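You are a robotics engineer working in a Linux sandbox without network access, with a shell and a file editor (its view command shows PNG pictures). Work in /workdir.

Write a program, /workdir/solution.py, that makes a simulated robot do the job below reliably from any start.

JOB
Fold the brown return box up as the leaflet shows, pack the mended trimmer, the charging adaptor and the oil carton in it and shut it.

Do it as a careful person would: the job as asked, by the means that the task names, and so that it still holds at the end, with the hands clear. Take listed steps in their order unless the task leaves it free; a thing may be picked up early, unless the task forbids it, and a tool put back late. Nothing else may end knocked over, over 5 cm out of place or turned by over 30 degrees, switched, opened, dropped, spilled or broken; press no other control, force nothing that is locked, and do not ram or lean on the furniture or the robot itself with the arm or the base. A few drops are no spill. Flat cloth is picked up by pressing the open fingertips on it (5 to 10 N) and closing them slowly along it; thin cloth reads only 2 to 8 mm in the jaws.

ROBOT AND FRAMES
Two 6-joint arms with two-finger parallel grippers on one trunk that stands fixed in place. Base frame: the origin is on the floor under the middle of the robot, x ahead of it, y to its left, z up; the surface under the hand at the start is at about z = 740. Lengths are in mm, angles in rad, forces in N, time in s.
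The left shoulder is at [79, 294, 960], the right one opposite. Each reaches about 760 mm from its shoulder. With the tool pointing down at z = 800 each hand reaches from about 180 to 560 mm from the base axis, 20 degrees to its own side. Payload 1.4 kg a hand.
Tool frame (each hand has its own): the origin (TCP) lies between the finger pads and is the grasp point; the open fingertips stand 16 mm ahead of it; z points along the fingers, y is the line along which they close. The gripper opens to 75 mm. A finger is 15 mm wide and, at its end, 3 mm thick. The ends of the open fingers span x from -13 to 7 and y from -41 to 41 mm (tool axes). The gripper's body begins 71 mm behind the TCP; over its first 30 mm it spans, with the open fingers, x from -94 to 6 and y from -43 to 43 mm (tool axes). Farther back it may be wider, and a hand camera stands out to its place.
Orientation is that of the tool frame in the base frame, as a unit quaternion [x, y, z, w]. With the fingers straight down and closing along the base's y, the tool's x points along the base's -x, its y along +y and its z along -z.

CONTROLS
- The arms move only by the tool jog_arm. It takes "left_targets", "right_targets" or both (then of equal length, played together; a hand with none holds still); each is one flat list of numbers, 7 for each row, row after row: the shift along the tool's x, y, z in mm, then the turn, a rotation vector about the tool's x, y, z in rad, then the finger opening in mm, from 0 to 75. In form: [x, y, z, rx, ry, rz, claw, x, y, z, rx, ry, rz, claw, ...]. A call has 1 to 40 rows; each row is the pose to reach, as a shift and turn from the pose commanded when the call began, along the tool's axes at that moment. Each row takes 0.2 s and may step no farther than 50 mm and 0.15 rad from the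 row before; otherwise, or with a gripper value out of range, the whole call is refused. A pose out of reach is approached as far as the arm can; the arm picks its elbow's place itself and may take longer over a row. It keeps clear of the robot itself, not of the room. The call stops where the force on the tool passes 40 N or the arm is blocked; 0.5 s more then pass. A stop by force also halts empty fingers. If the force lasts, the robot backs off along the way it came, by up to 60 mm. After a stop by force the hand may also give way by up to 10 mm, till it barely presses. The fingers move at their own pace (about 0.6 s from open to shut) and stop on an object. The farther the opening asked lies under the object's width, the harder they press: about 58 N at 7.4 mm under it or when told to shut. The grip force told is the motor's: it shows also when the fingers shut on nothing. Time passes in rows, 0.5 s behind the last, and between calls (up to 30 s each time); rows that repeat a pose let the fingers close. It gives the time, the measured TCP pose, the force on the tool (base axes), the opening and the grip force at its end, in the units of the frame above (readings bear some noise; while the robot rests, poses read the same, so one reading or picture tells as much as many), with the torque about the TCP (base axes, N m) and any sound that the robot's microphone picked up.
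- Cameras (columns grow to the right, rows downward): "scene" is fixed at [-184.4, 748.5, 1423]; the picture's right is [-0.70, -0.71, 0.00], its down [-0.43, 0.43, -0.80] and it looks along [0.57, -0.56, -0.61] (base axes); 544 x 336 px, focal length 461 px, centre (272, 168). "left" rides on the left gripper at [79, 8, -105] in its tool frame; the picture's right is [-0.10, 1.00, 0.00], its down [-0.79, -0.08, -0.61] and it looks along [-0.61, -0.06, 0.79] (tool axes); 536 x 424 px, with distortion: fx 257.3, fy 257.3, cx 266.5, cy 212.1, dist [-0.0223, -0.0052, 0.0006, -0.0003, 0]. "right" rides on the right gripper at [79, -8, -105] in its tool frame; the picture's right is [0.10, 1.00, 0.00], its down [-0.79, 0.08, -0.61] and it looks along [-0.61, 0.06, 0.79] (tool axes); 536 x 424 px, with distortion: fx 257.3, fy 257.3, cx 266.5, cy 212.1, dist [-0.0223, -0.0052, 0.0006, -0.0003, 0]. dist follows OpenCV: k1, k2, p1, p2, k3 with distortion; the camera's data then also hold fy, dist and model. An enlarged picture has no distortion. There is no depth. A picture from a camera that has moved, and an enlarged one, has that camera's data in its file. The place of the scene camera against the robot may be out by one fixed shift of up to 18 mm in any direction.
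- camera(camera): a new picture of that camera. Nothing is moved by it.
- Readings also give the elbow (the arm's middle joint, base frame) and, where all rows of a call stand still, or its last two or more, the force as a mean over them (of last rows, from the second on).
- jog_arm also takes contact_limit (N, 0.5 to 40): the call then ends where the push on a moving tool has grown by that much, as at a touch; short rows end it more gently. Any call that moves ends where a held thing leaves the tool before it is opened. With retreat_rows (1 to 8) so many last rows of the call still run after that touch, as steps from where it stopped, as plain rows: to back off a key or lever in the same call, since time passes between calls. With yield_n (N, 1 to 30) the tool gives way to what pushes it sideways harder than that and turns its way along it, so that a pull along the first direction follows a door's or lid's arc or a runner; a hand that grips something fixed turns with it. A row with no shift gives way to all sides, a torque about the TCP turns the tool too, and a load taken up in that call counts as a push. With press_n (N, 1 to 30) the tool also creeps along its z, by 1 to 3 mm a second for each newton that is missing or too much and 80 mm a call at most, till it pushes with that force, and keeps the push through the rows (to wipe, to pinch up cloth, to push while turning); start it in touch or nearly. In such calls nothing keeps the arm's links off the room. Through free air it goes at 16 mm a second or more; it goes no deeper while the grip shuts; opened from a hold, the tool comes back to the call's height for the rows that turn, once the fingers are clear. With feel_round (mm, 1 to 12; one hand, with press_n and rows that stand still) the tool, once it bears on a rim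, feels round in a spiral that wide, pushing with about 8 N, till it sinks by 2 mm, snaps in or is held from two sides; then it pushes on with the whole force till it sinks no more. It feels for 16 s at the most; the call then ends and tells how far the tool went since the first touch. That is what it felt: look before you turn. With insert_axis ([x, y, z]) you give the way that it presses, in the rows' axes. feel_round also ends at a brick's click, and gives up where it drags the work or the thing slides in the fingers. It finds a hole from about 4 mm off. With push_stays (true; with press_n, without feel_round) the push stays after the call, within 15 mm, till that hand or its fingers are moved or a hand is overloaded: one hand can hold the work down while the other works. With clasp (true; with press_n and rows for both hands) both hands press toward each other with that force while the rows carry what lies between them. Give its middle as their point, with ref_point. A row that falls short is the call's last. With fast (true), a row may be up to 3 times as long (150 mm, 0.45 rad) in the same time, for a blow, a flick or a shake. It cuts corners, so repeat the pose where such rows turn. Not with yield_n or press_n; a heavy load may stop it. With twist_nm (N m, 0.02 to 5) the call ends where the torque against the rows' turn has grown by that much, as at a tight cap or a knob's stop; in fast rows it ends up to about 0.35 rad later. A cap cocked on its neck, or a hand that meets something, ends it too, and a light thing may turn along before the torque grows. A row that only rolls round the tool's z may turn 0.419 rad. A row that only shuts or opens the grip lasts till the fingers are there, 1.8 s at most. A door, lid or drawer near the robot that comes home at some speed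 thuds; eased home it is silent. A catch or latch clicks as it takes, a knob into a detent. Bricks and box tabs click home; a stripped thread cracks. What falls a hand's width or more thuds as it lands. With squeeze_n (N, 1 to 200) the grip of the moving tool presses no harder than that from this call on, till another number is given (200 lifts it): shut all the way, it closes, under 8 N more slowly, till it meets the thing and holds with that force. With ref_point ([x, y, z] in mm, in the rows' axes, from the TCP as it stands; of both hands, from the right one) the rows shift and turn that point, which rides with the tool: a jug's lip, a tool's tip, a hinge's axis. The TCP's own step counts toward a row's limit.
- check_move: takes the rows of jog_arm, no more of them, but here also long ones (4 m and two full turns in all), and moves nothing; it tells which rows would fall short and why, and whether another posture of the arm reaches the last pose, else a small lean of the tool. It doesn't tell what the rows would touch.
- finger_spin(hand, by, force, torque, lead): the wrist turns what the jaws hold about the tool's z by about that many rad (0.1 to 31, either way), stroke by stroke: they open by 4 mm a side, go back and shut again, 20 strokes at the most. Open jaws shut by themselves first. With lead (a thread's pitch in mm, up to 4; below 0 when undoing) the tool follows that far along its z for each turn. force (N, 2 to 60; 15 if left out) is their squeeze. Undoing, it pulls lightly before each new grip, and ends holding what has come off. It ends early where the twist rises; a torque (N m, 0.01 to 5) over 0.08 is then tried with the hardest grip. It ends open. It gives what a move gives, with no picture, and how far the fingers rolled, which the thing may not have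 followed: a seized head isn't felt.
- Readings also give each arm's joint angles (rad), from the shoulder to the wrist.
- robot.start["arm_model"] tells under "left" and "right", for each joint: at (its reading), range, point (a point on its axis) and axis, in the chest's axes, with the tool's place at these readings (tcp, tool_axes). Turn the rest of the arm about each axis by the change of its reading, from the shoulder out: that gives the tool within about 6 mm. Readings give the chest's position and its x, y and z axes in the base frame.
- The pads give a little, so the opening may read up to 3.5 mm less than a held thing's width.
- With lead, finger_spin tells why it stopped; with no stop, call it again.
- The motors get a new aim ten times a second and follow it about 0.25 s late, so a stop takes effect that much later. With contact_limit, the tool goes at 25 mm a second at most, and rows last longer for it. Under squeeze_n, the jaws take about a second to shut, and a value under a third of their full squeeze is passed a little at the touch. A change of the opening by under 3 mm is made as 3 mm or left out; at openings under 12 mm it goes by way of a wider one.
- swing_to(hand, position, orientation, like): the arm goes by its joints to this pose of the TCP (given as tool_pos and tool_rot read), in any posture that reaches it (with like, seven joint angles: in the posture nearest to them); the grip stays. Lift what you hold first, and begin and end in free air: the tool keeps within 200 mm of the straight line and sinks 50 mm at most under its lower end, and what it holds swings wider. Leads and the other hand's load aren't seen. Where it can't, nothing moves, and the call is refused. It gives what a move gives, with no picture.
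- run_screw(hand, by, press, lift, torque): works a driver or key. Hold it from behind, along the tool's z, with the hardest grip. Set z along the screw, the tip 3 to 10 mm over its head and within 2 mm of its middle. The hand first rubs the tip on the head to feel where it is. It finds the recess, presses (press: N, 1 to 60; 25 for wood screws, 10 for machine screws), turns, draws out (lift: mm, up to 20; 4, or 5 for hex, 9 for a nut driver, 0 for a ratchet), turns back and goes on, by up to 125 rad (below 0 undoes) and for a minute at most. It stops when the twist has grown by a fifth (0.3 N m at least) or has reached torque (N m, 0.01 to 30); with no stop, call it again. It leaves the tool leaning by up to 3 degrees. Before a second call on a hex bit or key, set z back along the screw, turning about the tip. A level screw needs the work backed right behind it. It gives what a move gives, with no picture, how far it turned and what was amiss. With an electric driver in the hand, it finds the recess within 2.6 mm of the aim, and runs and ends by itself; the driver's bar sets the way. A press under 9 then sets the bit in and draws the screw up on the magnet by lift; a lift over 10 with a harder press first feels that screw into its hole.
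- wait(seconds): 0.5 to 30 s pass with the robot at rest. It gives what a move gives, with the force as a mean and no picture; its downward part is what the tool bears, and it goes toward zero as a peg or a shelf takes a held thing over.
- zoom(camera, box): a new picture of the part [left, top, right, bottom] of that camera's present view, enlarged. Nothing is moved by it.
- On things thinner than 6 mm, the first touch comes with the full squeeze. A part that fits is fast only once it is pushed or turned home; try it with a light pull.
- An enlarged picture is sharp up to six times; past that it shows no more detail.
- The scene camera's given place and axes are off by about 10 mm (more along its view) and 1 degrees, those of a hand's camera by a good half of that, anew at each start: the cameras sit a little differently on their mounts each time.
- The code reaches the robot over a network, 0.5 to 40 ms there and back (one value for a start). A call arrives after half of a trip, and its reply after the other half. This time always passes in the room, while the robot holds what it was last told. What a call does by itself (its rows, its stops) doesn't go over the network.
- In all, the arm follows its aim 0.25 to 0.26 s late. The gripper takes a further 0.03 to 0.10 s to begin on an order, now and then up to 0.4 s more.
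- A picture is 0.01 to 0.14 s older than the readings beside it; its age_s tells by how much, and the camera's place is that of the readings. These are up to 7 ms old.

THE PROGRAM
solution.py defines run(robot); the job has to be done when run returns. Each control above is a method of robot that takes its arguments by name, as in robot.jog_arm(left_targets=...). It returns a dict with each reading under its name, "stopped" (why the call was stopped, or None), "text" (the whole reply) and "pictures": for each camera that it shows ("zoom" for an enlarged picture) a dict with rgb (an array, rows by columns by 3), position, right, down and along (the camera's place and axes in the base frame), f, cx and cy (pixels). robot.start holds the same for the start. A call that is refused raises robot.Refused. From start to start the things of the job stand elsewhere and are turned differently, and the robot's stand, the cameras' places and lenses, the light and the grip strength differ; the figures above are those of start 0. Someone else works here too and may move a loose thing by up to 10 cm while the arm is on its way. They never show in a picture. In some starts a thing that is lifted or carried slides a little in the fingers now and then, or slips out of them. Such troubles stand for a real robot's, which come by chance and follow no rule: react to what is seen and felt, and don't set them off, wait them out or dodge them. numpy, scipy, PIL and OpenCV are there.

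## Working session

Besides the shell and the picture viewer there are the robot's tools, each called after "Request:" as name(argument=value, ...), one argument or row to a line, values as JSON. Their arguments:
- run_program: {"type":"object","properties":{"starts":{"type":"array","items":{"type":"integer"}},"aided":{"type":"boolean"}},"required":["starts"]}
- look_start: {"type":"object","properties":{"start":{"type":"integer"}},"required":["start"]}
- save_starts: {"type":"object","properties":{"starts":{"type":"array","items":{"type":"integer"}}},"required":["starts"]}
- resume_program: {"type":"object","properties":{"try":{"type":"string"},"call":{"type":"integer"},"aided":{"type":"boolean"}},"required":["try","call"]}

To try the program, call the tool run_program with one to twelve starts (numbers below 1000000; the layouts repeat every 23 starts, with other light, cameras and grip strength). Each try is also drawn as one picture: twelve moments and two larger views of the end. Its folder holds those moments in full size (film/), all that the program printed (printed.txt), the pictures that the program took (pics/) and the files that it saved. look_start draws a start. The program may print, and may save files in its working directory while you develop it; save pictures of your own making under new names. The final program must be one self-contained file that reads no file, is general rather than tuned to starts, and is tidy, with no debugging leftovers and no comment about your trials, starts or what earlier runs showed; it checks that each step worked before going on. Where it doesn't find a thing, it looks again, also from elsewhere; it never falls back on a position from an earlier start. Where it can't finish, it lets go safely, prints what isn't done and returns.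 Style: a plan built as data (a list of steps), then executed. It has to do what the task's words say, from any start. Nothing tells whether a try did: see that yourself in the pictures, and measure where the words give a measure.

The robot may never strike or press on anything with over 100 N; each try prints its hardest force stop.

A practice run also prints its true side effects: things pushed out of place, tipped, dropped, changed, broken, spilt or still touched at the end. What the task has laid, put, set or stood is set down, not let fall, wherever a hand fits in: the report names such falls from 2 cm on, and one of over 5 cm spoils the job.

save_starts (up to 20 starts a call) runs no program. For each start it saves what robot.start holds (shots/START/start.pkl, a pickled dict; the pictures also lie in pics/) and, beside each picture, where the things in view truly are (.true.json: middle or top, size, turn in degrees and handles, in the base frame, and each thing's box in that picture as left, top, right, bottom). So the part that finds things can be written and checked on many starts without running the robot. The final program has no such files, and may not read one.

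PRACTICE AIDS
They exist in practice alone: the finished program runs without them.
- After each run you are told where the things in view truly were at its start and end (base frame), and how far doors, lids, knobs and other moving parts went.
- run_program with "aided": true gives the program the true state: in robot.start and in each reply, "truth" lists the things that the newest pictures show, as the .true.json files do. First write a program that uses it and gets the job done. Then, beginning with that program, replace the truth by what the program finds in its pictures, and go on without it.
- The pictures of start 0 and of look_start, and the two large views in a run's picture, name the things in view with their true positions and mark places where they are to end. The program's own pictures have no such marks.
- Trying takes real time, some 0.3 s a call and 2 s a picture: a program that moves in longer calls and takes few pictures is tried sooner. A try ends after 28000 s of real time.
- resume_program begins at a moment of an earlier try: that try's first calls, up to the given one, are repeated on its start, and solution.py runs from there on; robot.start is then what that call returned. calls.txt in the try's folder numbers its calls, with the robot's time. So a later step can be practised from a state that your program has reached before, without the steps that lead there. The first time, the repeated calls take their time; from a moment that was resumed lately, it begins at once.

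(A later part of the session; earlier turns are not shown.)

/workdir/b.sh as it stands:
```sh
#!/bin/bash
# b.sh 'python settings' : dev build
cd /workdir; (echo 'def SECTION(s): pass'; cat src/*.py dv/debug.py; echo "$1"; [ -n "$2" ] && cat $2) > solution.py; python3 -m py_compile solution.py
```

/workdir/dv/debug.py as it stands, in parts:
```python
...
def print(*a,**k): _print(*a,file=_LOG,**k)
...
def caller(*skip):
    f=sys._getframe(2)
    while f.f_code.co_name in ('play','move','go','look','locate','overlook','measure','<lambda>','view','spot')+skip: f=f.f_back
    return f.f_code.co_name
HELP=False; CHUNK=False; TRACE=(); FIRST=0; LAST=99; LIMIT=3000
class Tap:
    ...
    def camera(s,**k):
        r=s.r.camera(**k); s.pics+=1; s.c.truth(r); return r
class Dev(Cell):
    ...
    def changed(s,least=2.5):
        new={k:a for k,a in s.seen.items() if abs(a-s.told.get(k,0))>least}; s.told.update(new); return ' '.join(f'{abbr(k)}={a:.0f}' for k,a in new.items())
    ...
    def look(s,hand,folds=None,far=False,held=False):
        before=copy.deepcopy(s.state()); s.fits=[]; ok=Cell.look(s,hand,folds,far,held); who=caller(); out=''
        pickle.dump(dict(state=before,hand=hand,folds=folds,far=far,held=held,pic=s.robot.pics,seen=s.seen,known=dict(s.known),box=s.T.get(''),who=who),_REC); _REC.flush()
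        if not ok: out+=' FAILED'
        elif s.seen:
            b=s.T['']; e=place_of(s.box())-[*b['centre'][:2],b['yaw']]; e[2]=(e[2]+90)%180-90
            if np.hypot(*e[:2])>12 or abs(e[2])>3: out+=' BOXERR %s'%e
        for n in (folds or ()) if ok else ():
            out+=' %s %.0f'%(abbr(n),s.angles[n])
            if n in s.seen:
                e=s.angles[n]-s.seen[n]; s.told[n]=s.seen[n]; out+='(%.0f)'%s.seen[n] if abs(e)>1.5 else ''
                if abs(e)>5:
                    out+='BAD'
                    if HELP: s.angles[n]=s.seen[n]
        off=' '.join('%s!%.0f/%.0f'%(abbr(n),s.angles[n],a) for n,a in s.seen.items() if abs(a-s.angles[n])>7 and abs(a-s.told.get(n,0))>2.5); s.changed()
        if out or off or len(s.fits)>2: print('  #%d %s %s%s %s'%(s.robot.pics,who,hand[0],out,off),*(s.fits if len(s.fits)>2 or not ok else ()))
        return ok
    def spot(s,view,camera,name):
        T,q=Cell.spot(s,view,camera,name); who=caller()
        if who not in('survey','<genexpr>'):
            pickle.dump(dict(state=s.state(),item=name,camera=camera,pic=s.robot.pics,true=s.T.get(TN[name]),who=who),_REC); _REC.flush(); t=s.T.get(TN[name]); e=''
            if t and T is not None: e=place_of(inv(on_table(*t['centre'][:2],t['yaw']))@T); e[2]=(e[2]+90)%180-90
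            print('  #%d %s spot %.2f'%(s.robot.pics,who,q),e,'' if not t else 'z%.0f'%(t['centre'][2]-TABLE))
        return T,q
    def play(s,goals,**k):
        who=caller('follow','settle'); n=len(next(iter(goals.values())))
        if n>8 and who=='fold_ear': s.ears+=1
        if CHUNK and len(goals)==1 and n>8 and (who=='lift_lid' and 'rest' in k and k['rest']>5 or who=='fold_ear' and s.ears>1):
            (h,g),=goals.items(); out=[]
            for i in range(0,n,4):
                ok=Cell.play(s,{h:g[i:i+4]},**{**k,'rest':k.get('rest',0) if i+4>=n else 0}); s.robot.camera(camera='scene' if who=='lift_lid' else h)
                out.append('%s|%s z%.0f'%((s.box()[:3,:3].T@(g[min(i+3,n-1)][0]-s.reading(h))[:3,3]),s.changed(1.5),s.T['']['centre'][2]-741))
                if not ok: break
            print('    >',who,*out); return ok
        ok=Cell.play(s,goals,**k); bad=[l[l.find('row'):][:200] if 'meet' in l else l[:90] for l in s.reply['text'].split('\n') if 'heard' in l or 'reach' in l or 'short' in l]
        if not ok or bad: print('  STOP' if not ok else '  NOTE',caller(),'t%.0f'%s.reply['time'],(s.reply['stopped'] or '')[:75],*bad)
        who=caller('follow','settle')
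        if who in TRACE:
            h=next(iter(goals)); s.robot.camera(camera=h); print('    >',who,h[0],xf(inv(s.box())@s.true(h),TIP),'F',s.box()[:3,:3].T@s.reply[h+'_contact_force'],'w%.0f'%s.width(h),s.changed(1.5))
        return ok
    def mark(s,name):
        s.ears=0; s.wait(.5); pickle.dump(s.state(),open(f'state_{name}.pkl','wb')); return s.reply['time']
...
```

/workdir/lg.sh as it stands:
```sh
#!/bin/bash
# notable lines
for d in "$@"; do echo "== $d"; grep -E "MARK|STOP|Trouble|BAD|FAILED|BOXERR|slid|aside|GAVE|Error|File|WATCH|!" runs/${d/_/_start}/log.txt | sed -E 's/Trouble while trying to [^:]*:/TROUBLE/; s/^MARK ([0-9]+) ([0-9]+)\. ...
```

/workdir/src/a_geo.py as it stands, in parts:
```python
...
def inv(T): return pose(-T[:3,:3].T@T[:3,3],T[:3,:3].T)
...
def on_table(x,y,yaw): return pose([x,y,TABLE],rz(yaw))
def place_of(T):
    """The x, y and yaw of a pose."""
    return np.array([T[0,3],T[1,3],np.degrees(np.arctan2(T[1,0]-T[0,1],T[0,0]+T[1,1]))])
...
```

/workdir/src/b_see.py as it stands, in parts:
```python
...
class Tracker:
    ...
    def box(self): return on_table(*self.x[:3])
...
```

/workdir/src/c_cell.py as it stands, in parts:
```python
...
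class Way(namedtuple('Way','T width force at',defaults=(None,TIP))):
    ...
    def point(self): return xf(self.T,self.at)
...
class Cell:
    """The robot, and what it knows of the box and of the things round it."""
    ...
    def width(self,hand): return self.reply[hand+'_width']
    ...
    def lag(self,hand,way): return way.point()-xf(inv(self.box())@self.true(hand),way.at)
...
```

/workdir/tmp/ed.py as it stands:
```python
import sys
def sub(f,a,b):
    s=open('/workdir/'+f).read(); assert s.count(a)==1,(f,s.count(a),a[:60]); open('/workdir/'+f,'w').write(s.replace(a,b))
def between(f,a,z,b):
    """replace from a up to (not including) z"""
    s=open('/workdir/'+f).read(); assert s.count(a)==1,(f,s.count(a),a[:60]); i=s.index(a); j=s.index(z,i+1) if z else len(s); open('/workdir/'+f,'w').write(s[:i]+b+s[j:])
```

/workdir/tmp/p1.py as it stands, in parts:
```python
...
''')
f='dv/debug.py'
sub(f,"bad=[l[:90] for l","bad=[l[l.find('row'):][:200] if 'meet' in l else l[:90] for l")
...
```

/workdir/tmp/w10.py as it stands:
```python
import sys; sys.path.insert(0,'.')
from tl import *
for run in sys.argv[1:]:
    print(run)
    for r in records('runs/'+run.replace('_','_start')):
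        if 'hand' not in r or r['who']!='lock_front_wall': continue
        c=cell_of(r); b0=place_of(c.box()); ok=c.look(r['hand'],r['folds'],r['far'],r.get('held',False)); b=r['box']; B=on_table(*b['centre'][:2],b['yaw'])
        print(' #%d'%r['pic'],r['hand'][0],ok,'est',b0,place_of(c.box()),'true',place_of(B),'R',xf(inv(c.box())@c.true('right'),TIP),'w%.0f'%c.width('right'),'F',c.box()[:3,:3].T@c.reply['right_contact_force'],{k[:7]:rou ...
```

Request:
run_program(
  starts=[33,35,28,43],
  aided=true,
)

```text
start 33: the program ran to its end; ended at 1709 s after 1028 calls; force stops 0; side effects: none; picture: runs/074_start33/film.png
truly, at the start (base frame, mm): brown return box middle [320.0, 76.0, 741.0], turned 7.0 degrees; mended trimmer middle [332.0, -225.0, 752.0], turned 20.0 degrees; brown return box inside top [320.0, 77.0, 743.0], turned 7.0 degrees; charging adaptor middle [266.0, -310.0, 752.0], turned -21.0 degrees; oil carton middle [188.0, -144.0, 752.0], turned -167.0 degrees; brown return box front wall middle [334.0, -36.0, 741.0], turned to -0.0 degrees (shut 90.0, open 0.0); brown return box left front ear middle [208.0, -51.0, 741.0], turned to -0.0 degrees (shut 90.0, open 0.0); brown return box left side middle [194.0, 60.0, 741.0], turned to 0.0 degrees (shut 90.0, open 0.0); brown return box wall top middle [337.0, -65.0, 741.0], turned to -0.0 degrees (shut 90.0, open 0.0); brown return box inner wall middle [340.0, -93.0, 741.0], turned to -0.0 degrees (shut 90.0, open 0.0); brown return box back wall middle [307.0, 187.0, 741.0], turned to -0.0 degrees (shut 90.0, open 0.0); brown return box left back ear middle [181.0, 171.0, 741.0], turned to 0.0 degrees (shut 90.0, open 0.0); brown return box right front ear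 middle [460.0, -21.0, 741.0], turned to -0.0 degrees (shut 90.0, open 0.0); brown return box right side middle [447.0, 91.0, 741.0], turned to 0.0 degrees (shut 90.0, open 0.0); brown return box right back ear middle [433.0, 202.0, 741.0], turned to 0.0 degrees (shut 90.0, open 0.0); brown return box lid middle [294.0, 293.0, 741.0], turned to 0.0 degrees (shut 90.0, open 0.0)
truly, at the end (base frame, mm): brown return box middle [418.0, 135.0, 741.0], turned 0.0 degrees; mended trimmer middle [415.0, 141.0, 755.0], turned 89.0 degrees; brown return box inside top [418.0, 137.0, 743.0], turned 0.0 degrees; charging adaptor middle [355.0, 144.0, 755.0], turned 90.0 degrees; oil carton middle [475.0, 141.0, 755.0], turned -91.0 degrees; brown return box left back ear middle [345.0, 218.0, 767.0], turned to 89.4 degrees (shut 90.0, open 0.0); brown return box back wall middle [418.0, 223.0, 767.0], turned to 87.5 degrees (shut 90.0, open 0.0); brown return box left lid wing middle [321.0, 139.0, 772.0], turned to 89.7 degrees (shut 90.0, open 0.0); brown return box left side middle [316.0, 135.0, 767.0], turned to 89.3 degrees (shut 90.0, open 0.0); brown return box right back ear middle [491.0, 218.0, 767.0], turned to 89.4 degrees (shut 90.0, open 0.0); brown return box lid middle [418.0, 142.0, 792.0], turned to 92.8 degrees (shut 90.0, open 0.0); brown return box right lid wing middle [515.0, 139.0, 772.0], turned to 90.5 degrees (shut 90.0, open 0.0); brown return box left front ear middle [345.0, 51.0, 767.0], turned to 89.6 degrees (shut 90.0, open 0.0); brown return box wall top middle [418.0, 51.0, 794.0], turned to 71.9 degrees (shut 90.0, open 0.0); brown return box right side middle [520.0, 135.0, 767.0], turned to 89.3 degrees (shut 90.0, open 0.0); brown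 return box front wall middle [418.0, 48.0, 767.0], turned to 89.8 degrees (shut 90.0, open 0.0)
truly, parts that move: brown return box front wall turns from 90 (shut) to 0 (open) degrees: -0 at the start, -0.2 to 90.6 on the way, 89.8 at the end; brown return box left front ear turns from 90 (shut) to 0 (open) degrees: -0 at the start, -0 to 150.8 on the way, 89.6 at the end; brown return box left side turns from 90 (shut) to 0 (open) degrees: 0 at the start, 0 to 132.9 on the way, 89.3 at the end; brown return box wall top turns from 90 (shut) to 0 (open) degrees: -0 at the start, -0.8 to 79.7 on the way, 71.9 at the end; brown return box inner wall turns from 90 (shut) to 0 (open) degrees: -0 at the start, -0.3 to 149.1 on the way, 106.9 at the end; brown return box back wall turns from 90 (shut) to 0 (open) degrees: -0 at the start, -0.8 to 90.5 on the way, 87.5 at the end; brown return box left back ear turns from 90 (shut) to 0 (open) degrees: 0 at the start, 0 to 149.3 on the way, 89.4 at the end; brown return box right front ear turns from 90 (shut) to 0 (open) degrees: -0 at the start, -0.2 to 150.8 on the way, 89.6 at the end

start 35: the program ran to its end; ended at 1821 s after 1165 calls; force stops 2, the hardest at 40 N; side effects: none; picture: runs/074_start35/film.png
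truly, at the start (base frame, mm): brown return box middle [510.0, 237.0, 741.0], turned 41.0 degrees; mended trimmer middle [590.0, 12.0, 752.0], turned -144.0 degrees; brown return box inside top [509.0, 239.0, 743.0], turned 41.0 degrees; charging adaptor middle [488.0, -143.0, 752.0], turned 144.0 degrees; oil carton middle [643.0, -149.0, 752.0], turned 145.0 degrees; brown return box left back ear middle [341.0, 238.0, 741.0], turned to 0.0 degrees (shut 90.0, open 0.0); brown return box left side middle [414.0, 154.0, 741.0], turned to 0.0 degrees (shut 90.0, open 0.0); brown return box left lid wing middle [276.0, 328.0, 741.0], turned to 0.0 degrees (shut 90.0, open 0.0); brown return box left front ear middle [488.0, 69.0, 741.0], turned to -0.0 degrees (shut 90.0, open 0.0); brown return box back wall middle [436.0, 322.0, 741.0], turned to -0.0 degrees (shut 90.0, open 0.0); brown return box lid middle [366.0, 403.0, 741.0], turned to -0.0 degrees (shut 90.0, open 0.0); brown return box front wall middle [584.0, 153.0, 741.0], turned to -0.0 degrees (shut 90.0, open 0.0); brown return box wall top middle [603.0, 131.0, 741.0], turned to -0.0 degrees (shut 90.0, open 0.0); brown return box inner wall middle [622.0, 110.0, 741.0], turned to -0.0 degrees (shut 90.0, open 0.0); brown return box lid flap middle [298.0, 480.0, 741.0], turned to 0.0 degrees (shut 90.0, open 0.0); brown return box right back ear middle [532.0, 405.0, 741.0], turned to 0.0 degrees (shut 90.0, open 0.0)
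truly, at the end (base frame, mm): brown return box middle [421.0, 97.0, 741.0], turned 3.0 degrees; mended trimmer middle [417.0, 105.0, 755.0], turned -88.0 degrees; brown return box inside top [421.0, 98.0, 743.0], turned 3.0 degrees; charging adaptor middle [362.0, 83.0, 755.0], turned -88.0 degrees; oil carton middle [476.0, 100.0, 755.0], turned -89.0 degrees; brown return box left back ear middle [344.0, 177.0, 767.0], turned to 89.5 degrees (shut 90.0, open 0.0); brown return box back wall middle [417.0, 184.0, 767.0], turned to 88.1 degrees (shut 90.0, open 0.0); brown return box right back ear middle [490.0, 184.0, 767.0], turned to 89.5 degrees (shut 90.0, open 0.0); brown return box left lid wing middle [325.0, 96.0, 773.0], turned to 93.2 degrees (shut 90.0, open 0.0); brown return box left side middle [319.0, 92.0, 767.0], turned to 89.2 degrees (shut 90.0, open 0.0); brown return box lid middle [421.0, 103.0, 793.0], turned to 91.8 degrees (shut 90.0, open 0.0); brown return box left front ear middle [352.0, 10.0, 767.0], turned to 89.6 degrees (shut 90.0, open 0.0); brown return box wall top middle [425.0, 13.0, 793.0], turned to 76.7 degrees (shut 90.0, open 0.0); brown return box front wall middle [425.0, 10.0, 767.0], turned to 89.6 degrees (shut 90.0, open 0.0); brown return box inner wall middle [425.0, 17.0, 769.0], turned to 102.3 degrees (shut 90.0, open 0.0); brown return box lid flap middle [424.0, 21.0, 772.0], turned to 88.0 degrees (shut 90.0, open 0.0)
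truly, parts that move: brown return box left back ear turns from 90 (shut) to 0 (open) degrees: 0 at the start, -1.1 to 146 on the way, 89.5 at the end; brown return box left side turns from 90 (shut) to 0 (open) degrees: 0 at the start, -0.4 to 134.8 on the way, 89.2 at the end; brown return box left lid wing turns from 90 (shut) to 0 (open) degrees: 0 at the start, 0 to 160.6 on the way, 93.2 at the end; brown return box left front ear turns from 90 (shut) to 0 (open) degrees: -0 at the start, -6.9 to 156.3 on the way, 89.6 at the end; brown return box back wall turns from 90 (shut) to 0 (open) degrees: -0 at the start, -1.1 to 90.5 on the way, 88.1 at the end; brown return box lid turns from 90 (shut) to 0 (open) degrees: -0 at the start, -0.9 to 91.8 on the way, 91.8 at the end; brown return box front wall turns from 90 (shut) to 0 (open) degrees: -0 at the start, -0.3 to 93.8 on the way, 89.6 at the end; brown return box wall top turns from 90 (shut) to 0 (open) degrees: -0 at the start, -8.7 to 80.1 on the way, 76.7 at the end

start 28: the program ran to its end; ended at 956 s after 580 calls; force stops 0; side effects: none; picture: runs/074_start28/film.png
truly, at the start (base frame, mm): brown return box middle [380.0, 27.0, 741.0], turned 4.0 degrees; mended trimmer middle [527.0, -190.0, 752.0], turned -167.0 degrees; brown return box inside top [380.0, 29.0, 743.0], turned 4.0 degrees; charging adaptor middle [296.0, -235.0, 752.0], turned -32.0 degrees; oil carton middle [384.0, -363.0, 752.0], turned 89.0 degrees; brown return box left side middle [253.0, 19.0, 741.0], turned to 0.0 degrees (shut 90.0, open 0.0); brown return box left front ear middle [261.0, -94.0, 741.0], turned to -0.0 degrees (shut 90.0, open 0.0); brown return box front wall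 middle [388.0, -85.0, 741.0], turned to -0.0 degrees (shut 90.0, open 0.0); brown return box wall top middle [390.0, -113.0, 741.0], turned to -0.0 degrees (shut 90.0, open 0.0); brown return box left back ear middle [245.0, 130.0, 741.0], turned to 0.0 degrees (shut 90.0, open 0.0); brown return box inner wall middle [392.0, -142.0, 741.0], turned to -0.0 degrees (shut 90.0, open 0.0); brown return box back wall middle [372.0, 139.0, 741.0], turned to -0.0 degrees (shut 90.0, open 0.0); brown return box right side middle [507.0, 36.0, 741.0], turned to 0.0 degrees (shut 90.0, open 0.0); brown return box right front ear middle [514.0, -76.0, 741.0], turned to -0.0 degrees (shut 90.0, open 0.0); brown return box left lid wing middle [248.0, 241.0, 741.0], turned to 0.0 degrees (shut 90.0, open 0.0); brown return box right back ear middle [499.0, 148.0, 741.0], turned to 0.0 degrees (shut 90.0, open 0.0)
truly, at the end (base frame, mm): brown return box middle [401.0, 225.0, 742.0], turned 5.0 degrees; mended trimmer middle [527.0, -190.0, 752.0], turned -167.0 degrees; brown return box inside top [401.0, 226.0, 743.0], turned 5.0 degrees; charging adaptor middle [296.0, -235.0, 752.0], turned -32.0 degrees; oil carton middle [384.0, -363.0, 752.0], turned 89.0 degrees; brown return box left back ear middle [316.0, 304.0, 772.0], turned to 83.5 degrees (shut 90.0, open 0.0); brown return box left lid wing middle [265.0, 436.0, 742.0], turned to 0.2 degrees (shut 90.0, open 0.0); brown return box lid middle [381.0, 443.0, 741.0], turned to 0.0 degrees (shut 90.0, open 0.0); brown return box back wall middle [391.0, 336.0, 742.0], turned to -0.0 degrees (shut 90.0, open 0.0); brown return box left side middle [296.0, 215.0, 767.0], turned to 80.1 degrees (shut 90.0, open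 0.0); brown return box lid flap middle [372.0, 545.0, 742.0], turned to 0.2 degrees (shut 90.0, open 0.0); brown return box right back ear middle [471.0, 318.0, 772.0], turned to 83.7 degrees (shut 90.0, open 0.0); brown return box right lid wing middle [497.0, 457.0, 742.0], turned to 1.2 degrees (shut 90.0, open 0.0); brown return box left front ear middle [332.0, 132.0, 772.0], turned to 85.4 degrees (shut 90.0, open 0.0); brown return box right side middle [507.0, 234.0, 767.0], turned to 80.0 degrees (shut 90.0, open 0.0); brown return box inner wall middle [410.0, 132.0, 797.0], turned to 80.6 degrees (shut 90.0, open 0.0)
truly, parts that move: brown return box left side turns from 90 (shut) to 0 (open) degrees: 0 at the start, 0 to 129.8 on the way, 80.1 at the end; brown return box left front ear turns from 90 (shut) to 0 (open) degrees: -0 at the start, -0 to 151.8 on the way, 85.4 at the end; brown return box front wall turns from 90 (shut) to 0 (open) degrees: -0 at the start, -0.2 to 92.8 on the way, 53.9 at the end; brown return box wall top turns from 90 (shut) to 0 (open) degrees: -0 at the start, -10.2 to 56.9 on the way, 29.2 at the end; brown return box left back ear turns from 90 (shut) to 0 (open) degrees: 0 at the start, 0 to 145.8 on the way, 83.5 at the end; brown return box inner wall turns from 90 (shut) to 0 (open) degrees: -0 at the start, -0.3 to 149.3 on the way, 80.6 at the end; brown return box back wall turns from 90 (shut) to 0 (open) degrees: -0 at the start, -1.4 to 1.2 on the way, -0 at the end; brown return box right side turns from 90 (shut) to 0 (open) degrees: 0 at the start, 0 to 125.6 on the way, 80 at the end

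start 43: the program ran to its end; ended at 1635 s after 981 calls; force stops 0; side effects: none; picture: runs/074_start43/film.png
truly, at the start (base frame, mm): brown return box middle [440.0, 207.0, 741.0], turned -5.0 degrees; mended trimmer middle [462.0, -89.0, 752.0], turned -158.0 degrees; brown return box inside top [440.0, 209.0, 743.0], turned -5.0 degrees; charging adaptor middle [444.0, -212.0, 752.0], turned -57.0 degrees; oil carton middle [620.0, -35.0, 752.0], turned -164.0 degrees; brown return box left side middle [313.0, 217.0, 741.0], turned to 0.0 degrees (shut 90.0, open 0.0); brown return box left front ear middle [305.0, 105.0, 741.0], turned to -0.0 degrees (shut 90.0, open 0.0); brown return box left back ear middle [323.0, 329.0, 741.0], turned to 0.0 degrees (shut 90.0, open 0.0); brown return box front wall middle [431.0, 95.0, 741.0], turned to -0.0 degrees (shut 90.0, open 0.0); brown return box back wall middle [449.0, 319.0, 741.0], turned to -0.0 degrees (shut 90.0, open 0.0); brown return box wall top middle [429.0, 66.0, 741.0], turned to -0.0 degrees (shut 90.0, open 0.0); brown return box inner wall middle [427.0, 38.0, 741.0], turned to -0.0 degrees (shut 90.0, open 0.0); brown return box left lid wing middle [341.0, 438.0, 741.0], turned to 0.0 degrees (shut 90.0, open 0.0); brown return box right side middle [567.0, 197.0, 741.0], turned to 0.0 degrees (shut 90.0, open 0.0); brown return box lid middle [458.0, 426.0, 741.0], turned to 0.0 degrees (shut 90.0, open 0.0); brown return box right front ear middle [558.0, 85.0, 741.0], turned to -0.0 degrees (shut 90.0, open 0.0)
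truly, at the end (base frame, mm): brown return box middle [417.0, 114.0, 741.0], turned 2.0 degrees; mended trimmer middle [417.0, 124.0, 755.0], turned -88.0 degrees; brown return box inside top [417.0, 116.0, 743.0], turned 2.0 degrees; charging adaptor middle [355.0, 121.0, 755.0], turned 92.0 degrees; oil carton middle [475.0, 119.0, 755.0], turned -90.0 degrees; brown return box left back ear middle [341.0, 195.0, 767.0], turned to 89.4 degrees (shut 90.0, open 0.0); brown return box back wall middle [414.0, 202.0, 767.0], turned to 87.5 degrees (shut 90.0, open 0.0); brown return box right back ear middle [488.0, 200.0, 767.0], turned to 89.4 degrees (shut 90.0, open 0.0); brown return box left lid wing middle [321.0, 115.0, 774.0], turned to 93.3 degrees (shut 90.0, open 0.0); brown return box left side middle [315.0, 111.0, 767.0], turned to 89.2 degrees (shut 90.0, open 0.0); brown return box lid middle [417.0, 122.0, 793.0], turned to 91.8 degrees (shut 90.0, open 0.0); brown return box left front ear middle [347.0, 29.0, 767.0], turned to 89.6 degrees (shut 90.0, open 0.0); brown return box wall top middle [420.0, 31.0, 793.0], turned to 74.6 degrees (shut 90.0, open 0.0); brown return box front wall middle [420.0, 28.0, 767.0], turned to 89.7 degrees (shut 90.0, open 0.0); brown return box inner wall middle [420.0, 35.0, 769.0], turned to 104.3 degrees (shut 90.0, open 0.0); brown return box lid flap middle [420.0, 39.0, 773.0], turned to 87.8 degrees (shut 90.0, open 0.0)
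truly, parts that move: brown return box left side turns from 90 (shut) to 0 (open) degrees: 0 at the start, 0 to 134.1 on the way, 89.2 at the end; brown return box left front ear turns from 90 (shut) to 0 (open) degrees: -0 at the start, -0.2 to 147.5 on the way, 89.6 at the end; brown return box left back ear turns from 90 (shut) to 0 (open) degrees: 0 at the start, -0.1 to 139.8 on the way, 89.4 at the end; brown return box front wall turns from 90 (shut) to 0 (open) degrees: -0 at the start, -0.2 to 90.7 on the way, 89.7 at the end; brown return box back wall turns from 90 (shut) to 0 (open) degrees: -0 at the start, -1.2 to 90.5 on the way, 87.5 at the end; brown return box wall top turns from 90 (shut) to 0 (open) degrees: -0 at the start, -1.1 to 81.1 on the way, 74.6 at the end; brown return box inner wall turns from 90 (shut) to 0 (open) degrees: -0 at the start, -0 to 154.2 on the way, 104.3 at the end; brown return box left lid wing turns from 90 (shut) to 0 (open) degrees: 0 at the start, 0 to 160.9 on the way, 93.3 at the end
```

```bash
cd /workdir; ./lg.sh 074_33 074_35 074_28 074_43
```

```text
== 074_33
M0@1;M1@19; slid [311 77 5] > [412 135 0] [412 136 1];M2@379;M3@413;M4@452; slid [414 130 -1] > [392 105 -8] [392 105 -8];M5@528; slid [392 106 -8] > [412 135 0] [411 135 -1];M6@584; slid [414 136 -1] > [400 150 7] [398 151 7];M7@697;M8@733;M9@841; #86 land l FAILED 54/0.49 54/0.48 58/0.51;M10@973; slid [403 151 6] > [412 135 0] [420 138 2];M11@1146;M12@1231; #114 find r FAILED 0/0.00 0/0.00 0/0.00; #115 find r FAILED 0/0.00 5/0.62 7/0.78; aside oil carton; #118 find r FAILED 21/0.78 21/0.78 21/0.78; #120 carry r FAILED 0/0.00 0/0.00 0/0.00; slid [435 136 6] > [412 105 4] [424 107 7]; #139 carry r FAILED 137/0.49 141/0.47 93/0.30;M13@1444;M14@1476; slid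 [423 110 7] > [392 75 12] [391 75 12];M15@1549; slid [390 74 12] > [412 135 0] [409 135 0]; #163 lift_lid l BOXERR [-13 3 -0] back 20 226/0.61 210/0.55 256/0.72 256/0.72 276/0.68;M16@1628; #164 shut_lid r BOXERR [-13 3 -0] ; #165 tuck r BOXERR [-12 3 -0] lid 58(55) ; #166 shut_lid r lid 96(93) back 85(88) flap!70/87;M17@1706;
== 074_35
M0@1; #1 survey l BOXERR [-11 12 3] 59/0.17 42/0.12 321/0.95; #2 survey r BOXERR [-10 11 1] ;M1@9; STOP roll t30 stopped in row 6 (left hand): the force on the tool passed its limit at 40 ; STOP draw t232 stopped in row 6 (right hand): the arm was blocked (hand on something outsi; STOP draw t246 stopped in row 6 (right hand): the arm was blocked (hand on something outsi; #33 slide r BOXERR [-8 9 0] near!80/64; slid [511 246 41] > [412 195 0] [413 193 1];M2@383;M3@415;M4@445; slid [420 192 2] > [392 165 -8] [393 167 -7];M5@512; slid [393 167 -8] > [392 135 0] [390 133 -1]; #60 fold_ear r BOXERR [-13 5 -1] nfe -6(87)BAD near!80/64 115/0.45 141/0.55 140/0.50 135/0.46; #61 fold_ear r nfe 2(92)BAD 171/0.61 177/0.55 177/0.55 181/0.60;M6@611; slid [390 132 -2] > [380 150 7] [376 149 6];M7@720;M8@754;TROUBLE the inner wall does not roll down.; slid [370 149 4] > [400 150 7] [394 147 5]; #81 lock_front_wall l front!50/42;TROUBLE the inner wall does not roll down.;M9@996;M10@1132; slid [395 159 2] > [412 135 -8] [420 137 -5]; slid [418 140 -5] > [412 135 -8] [416 135 -7]; #124 land l BOXERR [-9 9 -0] 73/0.58 70/0.56 70/0.56; #125 press_over l BOXERR [-9 9 -0] nw 95 ;M11@1378; #126 __init__ l BOXERR [-9 9 -0] ; #127 land l BOXERR [-8 9 -0] ; #128 roll_up l BOXERR [-9 8 -0] flap 19 ; #129 land l BOXERR [-8 9 -0] ; #130 roll_up l BOXERR [-9 9 -0] flap 27 ; #132 roll_up l flap 27(36)BAD ; STOP roll_up t1480 stopped in row 2 (left hand): the force on the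 tool passed its limit at 40 ; #134 roll_up l BOXERR [-9 12 -0] flap 75(68)BAD ;M12@1487; aside oil carton; #137 carry r FAILED 0/0.00 0/0.00 0/0.00; slid [438 142 -3] > [412 105 4] [414 103 3];M13@1570;M14@1670;M15@1700; #168 lift_lid l BOXERR [-12 4 -0] back 16(18) 227/0.65 241/0.67 241/0.67 241/0.67 289/0.61;M16@1741; #169 shut_lid r BOXERR [-11 6 -0] ; #170 tuck r lid 57(56) nbe!83/90; #171 shut_lid r lid 92 back 87 flap!75/88;M17@1818;
== 074_28
M0@1;M1@12; slid [375 31 5] > [412 135 0] [410 139 2];M2@311;M3@346;M4@378;M5@412;M6@443; slid [415 134 -0] > [400 180 7] [397 185 8];M7@594; #55 roll_up l FAILED front!0/20 82/0.50 80/0.48 85/0.49;M8@643;TROUBLE the inner wall does not give.;TROUBLE the inner wall does not roll down.; #63 lock_front_wall l ffe!92/85;TROUBLE the inner wall does not roll down.; STOP travel t867 row 24 (row 24: the arm would meet the other arm; short by 8.0 mm and 0.017 rad); STOP press_tabs t919 row 2 (row 2: the arm would meet the other arm; short by 7.0 mm and 0.017 rad); STOP press_tabs t920 row 1 (row 1: the arm would meet the other arm; short by 4.0 mm and 0.0 rad); STOP press_tabs t920 row 1 (row 1: the arm would meet the other arm; short by 5.0 mm and 0.017 rad); STOP press_tabs t921 row 1 (row 1: the arm would meet the other arm; short by 5.0 mm and 0.017 rad); STOP press_tabs t927 row 9 (row 9: the arm would meet the other arm; short by 4.0 mm and 0.0 rad); STOP press_tabs t928 row 1 (row 1: the arm would meet the other arm; short by 5.0 mm and 0.0 rad); STOP press_tabs t929 row 1 (row 1: the arm would meet the other arm; short by 4.0 mm and 0.0 rad); STOP press_tabs t929 row 1 (row 1: the arm would meet the other arm; short by 5.0 mm and 0.0 rad); STOP press_tabs t930 row 1 (row 1: the arm would meet the other arm; short by 6.0 mm and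 0.0 rad); STOP press_tabs t931 row 1 (row 1: the arm would meet the other arm; short by 4.0 mm and 0.0 rad); STOP press_tabs t932 row 1 (row 1: the arm would meet the other arm; short by 5.0 mm and 0.017 rad); STOP press_tabs t932 row 2 (row 2: the arm would meet the other arm; short by 8.0 mm and 0.017 rad); #69 lock_front_wall l front 47(54)BAD top!0/29 207/0.60 204/0.61 203/0.60 203/0.60 270/0.62;TROUBLE the tabs have not clicked home.;GAVE UP;M17@954;
== 074_43
M0@1;M1@9; slid [440 208 -4] > [412 165 0] [411 168 -0]; #14 roll_up l far 24(38)BAD ; slid [415 168 0] > [432 165 -24] [433 168 -21]; #33 roll_up l near 19(38)BAD ;M2@401; slid [426 171 -22] > [412 165 0] [410 166 -0];M3@478;M4@508; slid [412 158 1] > [412 165 -8] [413 166 -7];M5@594;M6@625; slid [414 166 -7] > [400 180 7] [401 182 5];M7@749;M8@780;M9@894;M10@1034; slid [411 193 3] > [412 135 -8] [418 139 -5]; slid [417 142 -5] > [412 135 -8] [414 136 -7];M11@1259;M12@1365; slid [430 148 -6] > [412 105 4] [415 111 3];M13@1422;M14@1486;M15@1520;M16@1560; #148 shut_lid r lid 96(92) back 84(88) flap!70/88;M17@1632;
```

```bash
cd /workdir; for s in 28 35; do sed -n '/MARK 7/,/MARK 9/p' runs/074_start$s/log.txt | grep -v "STOP press" | cut -c1-170; done; for s in 33 43; do sed -n '/MARK 8/,/MARK 9/p' runs/074_start$s/log.txt | cut -c1-170; done; python3 tmp/w10.py 074_28 074_35 074_33 074_43 | cut -c1-250; head -c 600 runs/074_start28/calls.txt
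```

```text
MARK 7 594.2 crease the front wall [503s]
  plan [403. 182.   7.] l[-15,-1,0,44|-]13
  #53 __init__ l  131/0.56 131/0.56 131/0.56
  #54 land l  97/0.61 99/0.61 99/0.61
  #55 roll_up l FAILED front!0/20 82/0.50 80/0.48 85/0.49
  #56 roll_up l front 20  181/0.59 179/0.59 178/0.59 178/0.59 270/0.58
MARK 8 643.6 fold the front wall up and over the ears [543s]
  plan [399. 184.   7.] r[-55,1,24|(0,60),30,0]9 r[-55,1,24|80,45,0]13
  #58 lock_front_wall r front 21 inner 90(88) 
Trouble while trying to fold the front wall up and over the ears: the inner wall does not give.
  plan [397. 205.   5.] r[-55,1,24|(0,60),30,0]6 r[-55,1,24|80,45,0]10
  #61 lock_front_wall r front 52 inner 88 
Trouble while trying to fold the front wall up and over the ears: the inner wall does not roll down.
  plan [398. 209.   5.] r[-55,1,24|(0,60),30,0]6 r[-55,1,24|80,45,0]9
  #63 lock_front_wall l ffe!92/85
  #64 lock_front_wall r front 58(53) inner 89 
Trouble while trying to fold the front wall up and over the ears: the inner wall does not roll down.
  plan [397. 216.   4.] r[-45,1,29|(0,60),30,0]3 r[-45,1,29|80,45,0]9
  #67 lock_front_wall r front 55(54) inner 86(88)  31/0.97 34/1.00 21/0.24 104/0.85
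  STOP travel t867  row 24 (row 24: the arm would meet the other arm; short by 8.0 mm and 0.017 rad)
  #69 lock_front_wall l front 47(54)BAD top!0/29 207/0.60 204/0.61 203/0.60 203/0.60 270/0.62
Trouble while trying to fold the front wall up and over the ears: the tabs have not clicked home.
GAVE UP
MARK 17 954.5 end [803s]
MARK 7 720.6 crease the front wall [582s]
  plan [379. 146.   5.] l[-15,-1,0,44|-]14
  #73 land l  126/0.59 126/0.59 126/0.59
  #74 roll_up l front 20 
MARK 8 754.5 fold the front wall up and over the ears [607s]
  plan [378. 147.   6.] r[-55,1,18|(0,60),30,0]10 r[-55,1,18|80,45,0]5
  #76 lock_front_wall r front 21 inner 85 
Trouble while trying to fold the front wall up and over the ears: the inner wall does not roll down.
   drew 2 [372. 146.   4.] [400. 150.   7.] est [400. 148.   7.] true [397. 142.   5.]
  slid [370. 149.   4.] > [400. 150.   7.] [394. 147.   5.]
  plan [394. 147.   5.] r[-55,1,24|(0,60),30,0]8 r[-55,1,24|80,45,0]12
  #81 lock_front_wall l front!50/42
  #82 lock_front_wall r front 43(42) inner 80 
Trouble while trying to fold the front wall up and over the ears: the inner wall does not roll down.
  plan [388. 157.   3.] r[-45,1,24|(0,60),30,0]9 r[-45,1,24|80,45,0]7
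  #85 lock_front_wall r front 53 inner 83(85) 
  NOTE press_tabs t973  heard: click, click
  #87 lock_front_wall l front 90  190/0.68 203/0.68 202/0.67 202/0.67 259/0.69
MARK 9 996.3 fold the far wing up [805s]
MARK 8 733.0 fold the front wall up and over the ears [588s]
  plan [399. 147.   6.] r[-55,1,24|(0,60),30,0]11 r[-55,1,24|80,45,0]6
  #74 lock_front_wall r front 20 inner 87 
  NOTE press_tabs t819  heard: click, click
  #76 lock_front_wall l front 90  210/0.73 204/0.72 205/0.72 205/0.72 269/0.72
MARK 9 841.4 fold the far wing up [677s]
MARK 8 780.1 fold the front wall up and over the ears [637s]
  plan [400. 182.   6.] r[-55,1,24|(0,60),30,0]8 r[-55,1,24|80,45,0]12
  #74 lock_front_wall r front 19 inner 92 
  #76 lock_front_wall l front 90 
MARK 9 894.0 fold the far wing up [730s]
074_28
 #57 l True est [399.5 183.7   7.3] [401.1 182.2   7.5] true [405. 178.   7.] R [ -50.3 -140.8  118.7] w75 F [ 0.5 -0.4  0.9] {'inner': 88, 'near fr': 88, 'top': 1, 'front': 20, 'near': 76, 'far': 74, 'far fro': 88}
 #58 r True est [401.1 182.2   7.5] [401.9 182.6   7.5] true [405. 178.   7.] R [ -51.4 -141.4  118.2] w75 F [ 0.5 -0.4 -0.3] {'inner': 88, 'near fr': 88, 'top': 1, 'far': 74, 'near': 76, 'front': 20, 'far fro': 88}
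 #60 l True est [397.3 204.6   5.3] [398.4 203.    5.2] true [403. 200.   5.] R [ -49.3 -140.6  118. ] w75 F [-1. -0.  2.] {'inner': 88, 'top': 1, 'near fr': 88, 'front': 53, 'near': 77, 'far': 74, 'far fro': 88}
 #61 r True est [398.4 203.    5.2] [400.  204.5   5.3] true [403. 200.   5.] R [ -51.6 -142.2  117.8] w75 F [-0.1 -0.1  0.9] {'inner': 88, 'top': 1, 'near fr': 88, 'near': 77, 'far': 74, 'front': 53, 'far fro': 88}
 #63 l True est [398.4 208.5   4.8] [398.7 208.2   4.7] true [403. 206.   4.] R [ -49.7 -142.   119.6] w75 F [-0.2  0.2 -0.7] {'inner': 88, 'top': 2, 'near fr': 86, 'front': 53, 'near': 77, 'far': 74, 'far fro': 85}
 #64 r True est [398.7 208.2   4.7] [398.8 206.5   5. ] true [403. 206.   4.] R [ -50.2 -139.8  119.1] w75 F [ 0.5  0.7 -0.1] {'inner': 88, 'top': 2, 'near fr': 86, 'near': 77, 'far': 74, 'front': 53, 'far fro': 85}
 #66 l True est [397.1 216.2   4.1] [398.  215.2   3.8] true [402. 213.   4.] R [ -40.  -143.8  117.9] w75 F [0.3 0.3 0.5] {'inner': 88, 'top': 2, 'near fr': 88, 'front': 54, 'near': 77, 'far': 74, 'far fro': 88}
 #67 r True est [398.  215.2   3.8] [397.7 215.1   3.9] true [402. 213.   4.] R [ -39.9 -143.6  117.8] w75 F [-0.1 -0.7  0.7] {'inner': 88, 'top': 2, 'near fr': 88, 'far': 74, 'near': 77, 'front': 54, 'far fro': 88}
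 #69 l True est [403.7 223.3   4.7] [398.  225.3   5.4] true [401. 225.   5.] R [-148.6 -503.5  170.2] w75 F [1.6 0.6 0.8] {'near': 80, 'inner': 81, 'near fr': 85, 'far': 80, 'front': 54, 'top': 29, 'far fro': 86}
074_35
 #75 l True est [378.5 147.3   6. ] [379.3 147.9   5.8] true [384. 141.   5.] R [ -53.1 -146.7  117.5] w74 F [1.  0.5 0. ] {'inner': 85, 'top': 1, 'near fr': 92, 'front': 19, 'far': 76, 'near': 79, 'far fro': 82}
 #76 r True est [379.3 147.9   5.8] [378.1 148.1   6. ] true [384. 141.   5.] R [ -52.2 -146.9  117.8] w74 F [ 0.1 -0.8  1.2] {'inner': 85, 'far': 76, 'top': 1, 'near fr': 92, 'near': 79, 'front': 19, 'far fro': 82}
 #81 l True est [394.  147.    4.9] [392.4 145.2   4.7] true [396. 140.   4.] R [ -53.6 -145.   112.6] w75 F [1.6 0.5 0.2] {'inner': 80, 'top': 0, 'near fr': 88, 'front': 42, 'far': 76, 'near': 80, 'far fro': 82}
 #82 r True est [392.4 145.2   4.7] [392.3 144.6   4.5] true [396. 140.   4.] R [ -52.6 -144.3  112.9] w75 F [ 1.2  0.7 -0.1] {'inner': 80, 'top': 0, 'far': 76, 'near fr': 88, 'near': 80, 'front': 42, 'far fro': 82}
 #84 l True est [387.7 157.4   3. ] [388.2 155.3   2.9] true [393. 149.   3.] R [ -43.5 -144.1  116.9] w75 F [0.8 0.2 1.2] {'inner': 85, 'top': 0, 'near fr': 92, 'front': 53, 'near': 80, 'far': 76, 'far fro': 82}
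 #85 r True est [388.2 155.3   2.9] [388.1 156.3   2.9] true [393. 149.   3.] R [ -43.7 -145.5  116.7] w75 F [ 1.1 -0.4  0.9] {'inner': 85, 'top': 0, 'far': 76, 'near fr': 92, 'near': 80, 'front': 53, 'far fro': 82}
 #87 l True est [388.9 156.4   2.9] [384.9 153.4   3.5] true [391. 144.   4.] R [-112.5 -439.3  175.6] w75 F [ 1.6 -0.5 -0.1] {'near': 89, 'top': 78, 'inner': 101, 'far': 89, 'front': 90, 'near fr': 90, 'far fro': 90}
074_33
 #73 l True est [399.1 147.4   6.4] [399.  147.4   6.7] true [402. 143.   6.] R [ -48.9 -142.7  117.7] w75 F [ 0.9  0.5 -0.2] {'inner': 86, 'near fr': 85, 'top': 2, 'front': 19, 'near': 78, 'far': 79, 'far fro': 87}
 #74 r True est [399.  147.4   6.7] [398.4 148.2   7. ] true [402. 143.   6.] R [ -48.4 -143.7  116.9] w75 F [ 0.5 -0.8 -0.4] {'inner': 86, 'near fr': 85, 'far': 79, 'top': 2, 'near': 78, 'front': 19, 'far fro': 87}
 #76 l True est [399.4 146.4   6.6] [397.  147.6   6.5] true [402. 143.   6.] R [-146.5 -422.6  174. ] w75 F [-0.   1.4  0. ] {'near': 89, 'top': 78, 'inner': 101, 'near fr': 90, 'front': 90, 'far': 89, 'far fro': 90}
074_43
 #73 l True est [400.1 182.1   5.6] [401.  182.3   5.4] true [400. 182.   5.] R [ -49.6 -145.2  117.3] w75 F [-1.8 -0.1  1. ] {'inner': 91, 'near fr': 85, 'top': 2, 'front': 18, 'near': 79, 'far': 78, 'far fro': 87}
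 #74 r True est [401.  182.3   5.4] [400.7 182.7   5.7] true [400. 182.   5.] R [ -49.8 -145.7  116.8] w75 F [-0.7 -1.4  0. ] {'inner': 91, 'far': 78, 'near fr': 85, 'top': 2, 'near': 79, 'front': 18, 'far fro': 87}
 #76 l True est [401.6 181.8   5.6] [398.1 182.1   5.4] true [400. 182.   6.] R [-140.8 -460.9  173.8] w75 F [ 0.8 -0.7 -0.2] {'near': 89, 'top': 80, 'inner': 99, 'front': 90, 'near fr': 90, 'far': 89, 'far fro': 90}
1 1.1 s wait
2 3.6 s jog_arm
3 3.6 s camera
4 5.0 s camera
5 7.3 s jog_arm
6 7.3 s camera
7 7.5 s camera
8 10.3 s jog_arm
9 10.3 s camera
10 10.4 s camera
11 12.4 s wait
12 23.2 s jog_arm
13 23.2 s camera
14 24.4 s jog_arm
15 26.4 s jog_arm
16 27.5 s jog_arm
17 28.9 s jog_arm
18 30.6 s jog_arm
19 32.5 s jog_arm
20 33.9 s jog_arm
21 34.8 s jog_arm
22 36.0 s jog_arm
23 36.0 s camera
24 37.0 s wait
25 37.0 s camera
26 46.6 s jog_arm
27 46.6 s camera
28 47.6 s jog_arm
29 48.7 s jog_arm
30 48.8 s camera
31 49.8 s jog_arm
32 50.7 s jog_arm
33 51.6 s jog_arm
34 52.6 s jog_arm
35 54.7 s jog_arm
36 56.
```

```bash
cd /workdir; cat r.sh; grep -n " 643\.[0-9] s" runs/074_start28/calls.txt; ./r.sh "TRACE=('roll_wall',); LAST=8; LIMIT=900
def perform(c,step,tries=1,_p=perform): return _p(c,step,tries)" 074_28:8; tail -c 300 solution.py | cut -c1-200
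```

```text
#!/bin/bash
# r.sh 'settings' RUN:MARK[:FIRST] ... : build with saved states
cd /workdir; s="$1"; shift
python3 - "$@" <<'P'
import sys,glob,re
S={}
for a in sys.argv[1:]:
    run,mark,*first=a.split(':'); d=glob.glob('runs/'+run.replace('_','_start'))[0]; t=float(re.search(r'MARK %s ([\d.]+)'%mark,open(d+'/log.txt').read()).group(1))
    S[t]=(int((first or [mark])[0]),open(f'{d}/state_{mark}.pkl','rb').read() if len(first)<2 else eval(first[1]))
    print(d,[l.split()[:2] for l in open(d+'/calls.txt') if l.split()[-1]=='wait' and t-.75<float(l.split()[1])<t+.2])
open('dv/_state.py','w').write('STATES='+repr(S)+'\n')
P
./b.sh "$s" dv/_state.py
353:353 643.6 s wait
runs/074_start28 [['353', '643.6']]
x00\x00\x00\x00\x00G\x00\x00\x00\x00\x00\x00\x00\x00G\x00\x00\x00\x00\x00\x00\x00\x00e]\x94(G\x00\x00\x00\x00\x00\x00\x00\x00G?\xf0\x00\x00\x00\x00\x00\x00G\x00\x00\x00\x00\x00\x00\x00\x00e]\x94(G\x00
```

```bash
cd /workdir; cat > tmp/p3.py <<'E'
from ed import *
f='dv/debug.py'
between(f,"        who=caller('follow','settle')\n        if who in TRACE:","    def mark(s,name):",'''        return ok
    def move(s,h,*ways,**k):
        ok=Cell.move(s,h,*ways,**k); who=caller('follow','settle'); w=ways[-1]
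        if who in TRACE:
            s.robot.camera(camera=TCAM or h); b=s.T['']; d=place_of(inv(s.box())@on_table(*b['centre'][:2],b['yaw']))
            print('  >',h[0],w.point(),'lag',s.lag(h,w),'P',w.force,'w%.0f/%.0f'%(s.width(h),w.width),'box',d[:2],'z%.0f'%(b['centre'][2]-741),s.changed(1.5))
        return ok
''')
sub(f,"HELP=False;","TCAM=None; HELP=False;")
E
PYTHONPATH=tmp python3 tmp/p3.py; ./r.sh "TRACE=('roll_wall',); LAST=8; LIMIT=900
def perform(c,step,tries=1,_p=perform): return _p(c,step,tries)" 074_28:8
```

```text
runs/074_start28 [['353', '643.6']]
```

Request:
resume_program(
  try="074_start28",
  call=353,
  aided=true,
)

```text
start 28: the program ran to its end; ended at 698 s after 71 calls; force stops 0; side effects: none; picture: runs/075_start28/film.png
truly, at the start (base frame, mm): brown return box middle [380.0, 27.0, 741.0], turned 4.0 degrees; mended trimmer middle [527.0, -190.0, 752.0], turned -167.0 degrees; brown return box inside top [380.0, 29.0, 743.0], turned 4.0 degrees; charging adaptor middle [296.0, -235.0, 752.0], turned -32.0 degrees; oil carton middle [384.0, -363.0, 752.0], turned 89.0 degrees; brown return box left side middle [253.0, 19.0, 741.0], turned to 0.0 degrees (shut 90.0, open 0.0); brown return box left front ear middle [261.0, -94.0, 741.0], turned to -0.0 degrees (shut 90.0, open 0.0); brown return box front wall middle [388.0, -85.0, 741.0], turned to -0.0 degrees (shut 90.0, open 0.0); brown return box wall top middle [390.0, -113.0, 741.0], turned to -0.0 degrees (shut 90.0, open 0.0); brown return box left back ear middle [245.0, 130.0, 741.0], turned to 0.0 degrees (shut 90.0, open 0.0); brown return box inner wall middle [392.0, -142.0, 741.0], turned to -0.0 degrees (shut 90.0, open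 0.0); brown return box back wall middle [372.0, 139.0, 741.0], turned to -0.0 degrees (shut 90.0, open 0.0); brown return box right side middle [507.0, 36.0, 741.0], turned to 0.0 degrees (shut 90.0, open 0.0); brown return box right front ear middle [514.0, -76.0, 741.0], turned to -0.0 degrees (shut 90.0, open 0.0); brown return box left lid wing middle [248.0, 241.0, 741.0], turned to 0.0 degrees (shut 90.0, open 0.0); brown return box right back ear middle [499.0, 148.0, 741.0], turned to 0.0 degrees (shut 90.0, open 0.0)
truly, at the end (base frame, mm): brown return box middle [403.0, 199.0, 741.0], turned 5.0 degrees; mended trimmer middle [527.0, -190.0, 752.0], turned -167.0 degrees; brown return box inside top [402.0, 201.0, 743.0], turned 5.0 degrees; charging adaptor middle [296.0, -235.0, 752.0], turned -32.0 degrees; oil carton middle [384.0, -363.0, 752.0], turned 89.0 degrees; brown return box left lid wing middle [268.0, 411.0, 742.0], turned to 0.2 degrees (shut 90.0, open 0.0); brown return box left back ear middle [316.0, 278.0, 773.0], turned to 83.8 degrees (shut 90.0, open 0.0); brown return box lid middle [384.0, 418.0, 741.0], turned to 0.0 degrees (shut 90.0, open 0.0); brown return box back wall middle [393.0, 311.0, 741.0], turned to -0.0 degrees (shut 90.0, open 0.0); brown return box lid flap middle [376.0, 520.0, 742.0], turned to 0.2 degrees (shut 90.0, open 0.0); brown return box right back ear middle [476.0, 292.0, 774.0], turned to 84.0 degrees (shut 90.0, open 0.0); brown return box left side middle [295.0, 190.0, 766.0], turned to 76.6 degrees (shut 90.0, open 0.0); brown return box right lid wing middle [501.0, 431.0, 742.0], turned to 1.0 degrees (shut 90.0, open 0.0); brown return box left front ear middle [331.0, 109.0, 773.0],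 turned to 87.9 degrees (shut 90.0, open 0.0); brown return box right side middle [511.0, 208.0, 766.0], turned to 74.3 degrees (shut 90.0, open 0.0); brown return box inner wall middle [411.0, 98.0, 803.0], turned to 88.4 degrees (shut 90.0, open 0.0)
truly, parts that move: brown return box left side turns from 90 (shut) to 0 (open) degrees: 0 at the start, 0 to 129.8 on the way, 76.6 at the end; brown return box left front ear turns from 90 (shut) to 0 (open) degrees: -0 at the start, -0 to 151.8 on the way, 87.9 at the end; brown return box front wall turns from 90 (shut) to 0 (open) degrees: -0 at the start, -0.2 to 92.1 on the way, 52.7 at the end; brown return box wall top turns from 90 (shut) to 0 (open) degrees: -0 at the start, -0.5 to 12.1 on the way, 1.3 at the end; brown return box left back ear turns from 90 (shut) to 0 (open) degrees: 0 at the start, 0 to 145.8 on the way, 83.8 at the end; brown return box inner wall turns from 90 (shut) to 0 (open) degrees: -0 at the start, -0.3 to 149.3 on the way, 88.4 at the end; brown return box back wall turns from 90 (shut) to 0 (open) degrees: -0 at the start, -0.5 to 0.4 on the way, -0 at the end; brown return box right side turns from 90 (shut) to 0 (open) degrees: 0 at the start, 0 to 125.6 on the way, 74.3 at the end
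```

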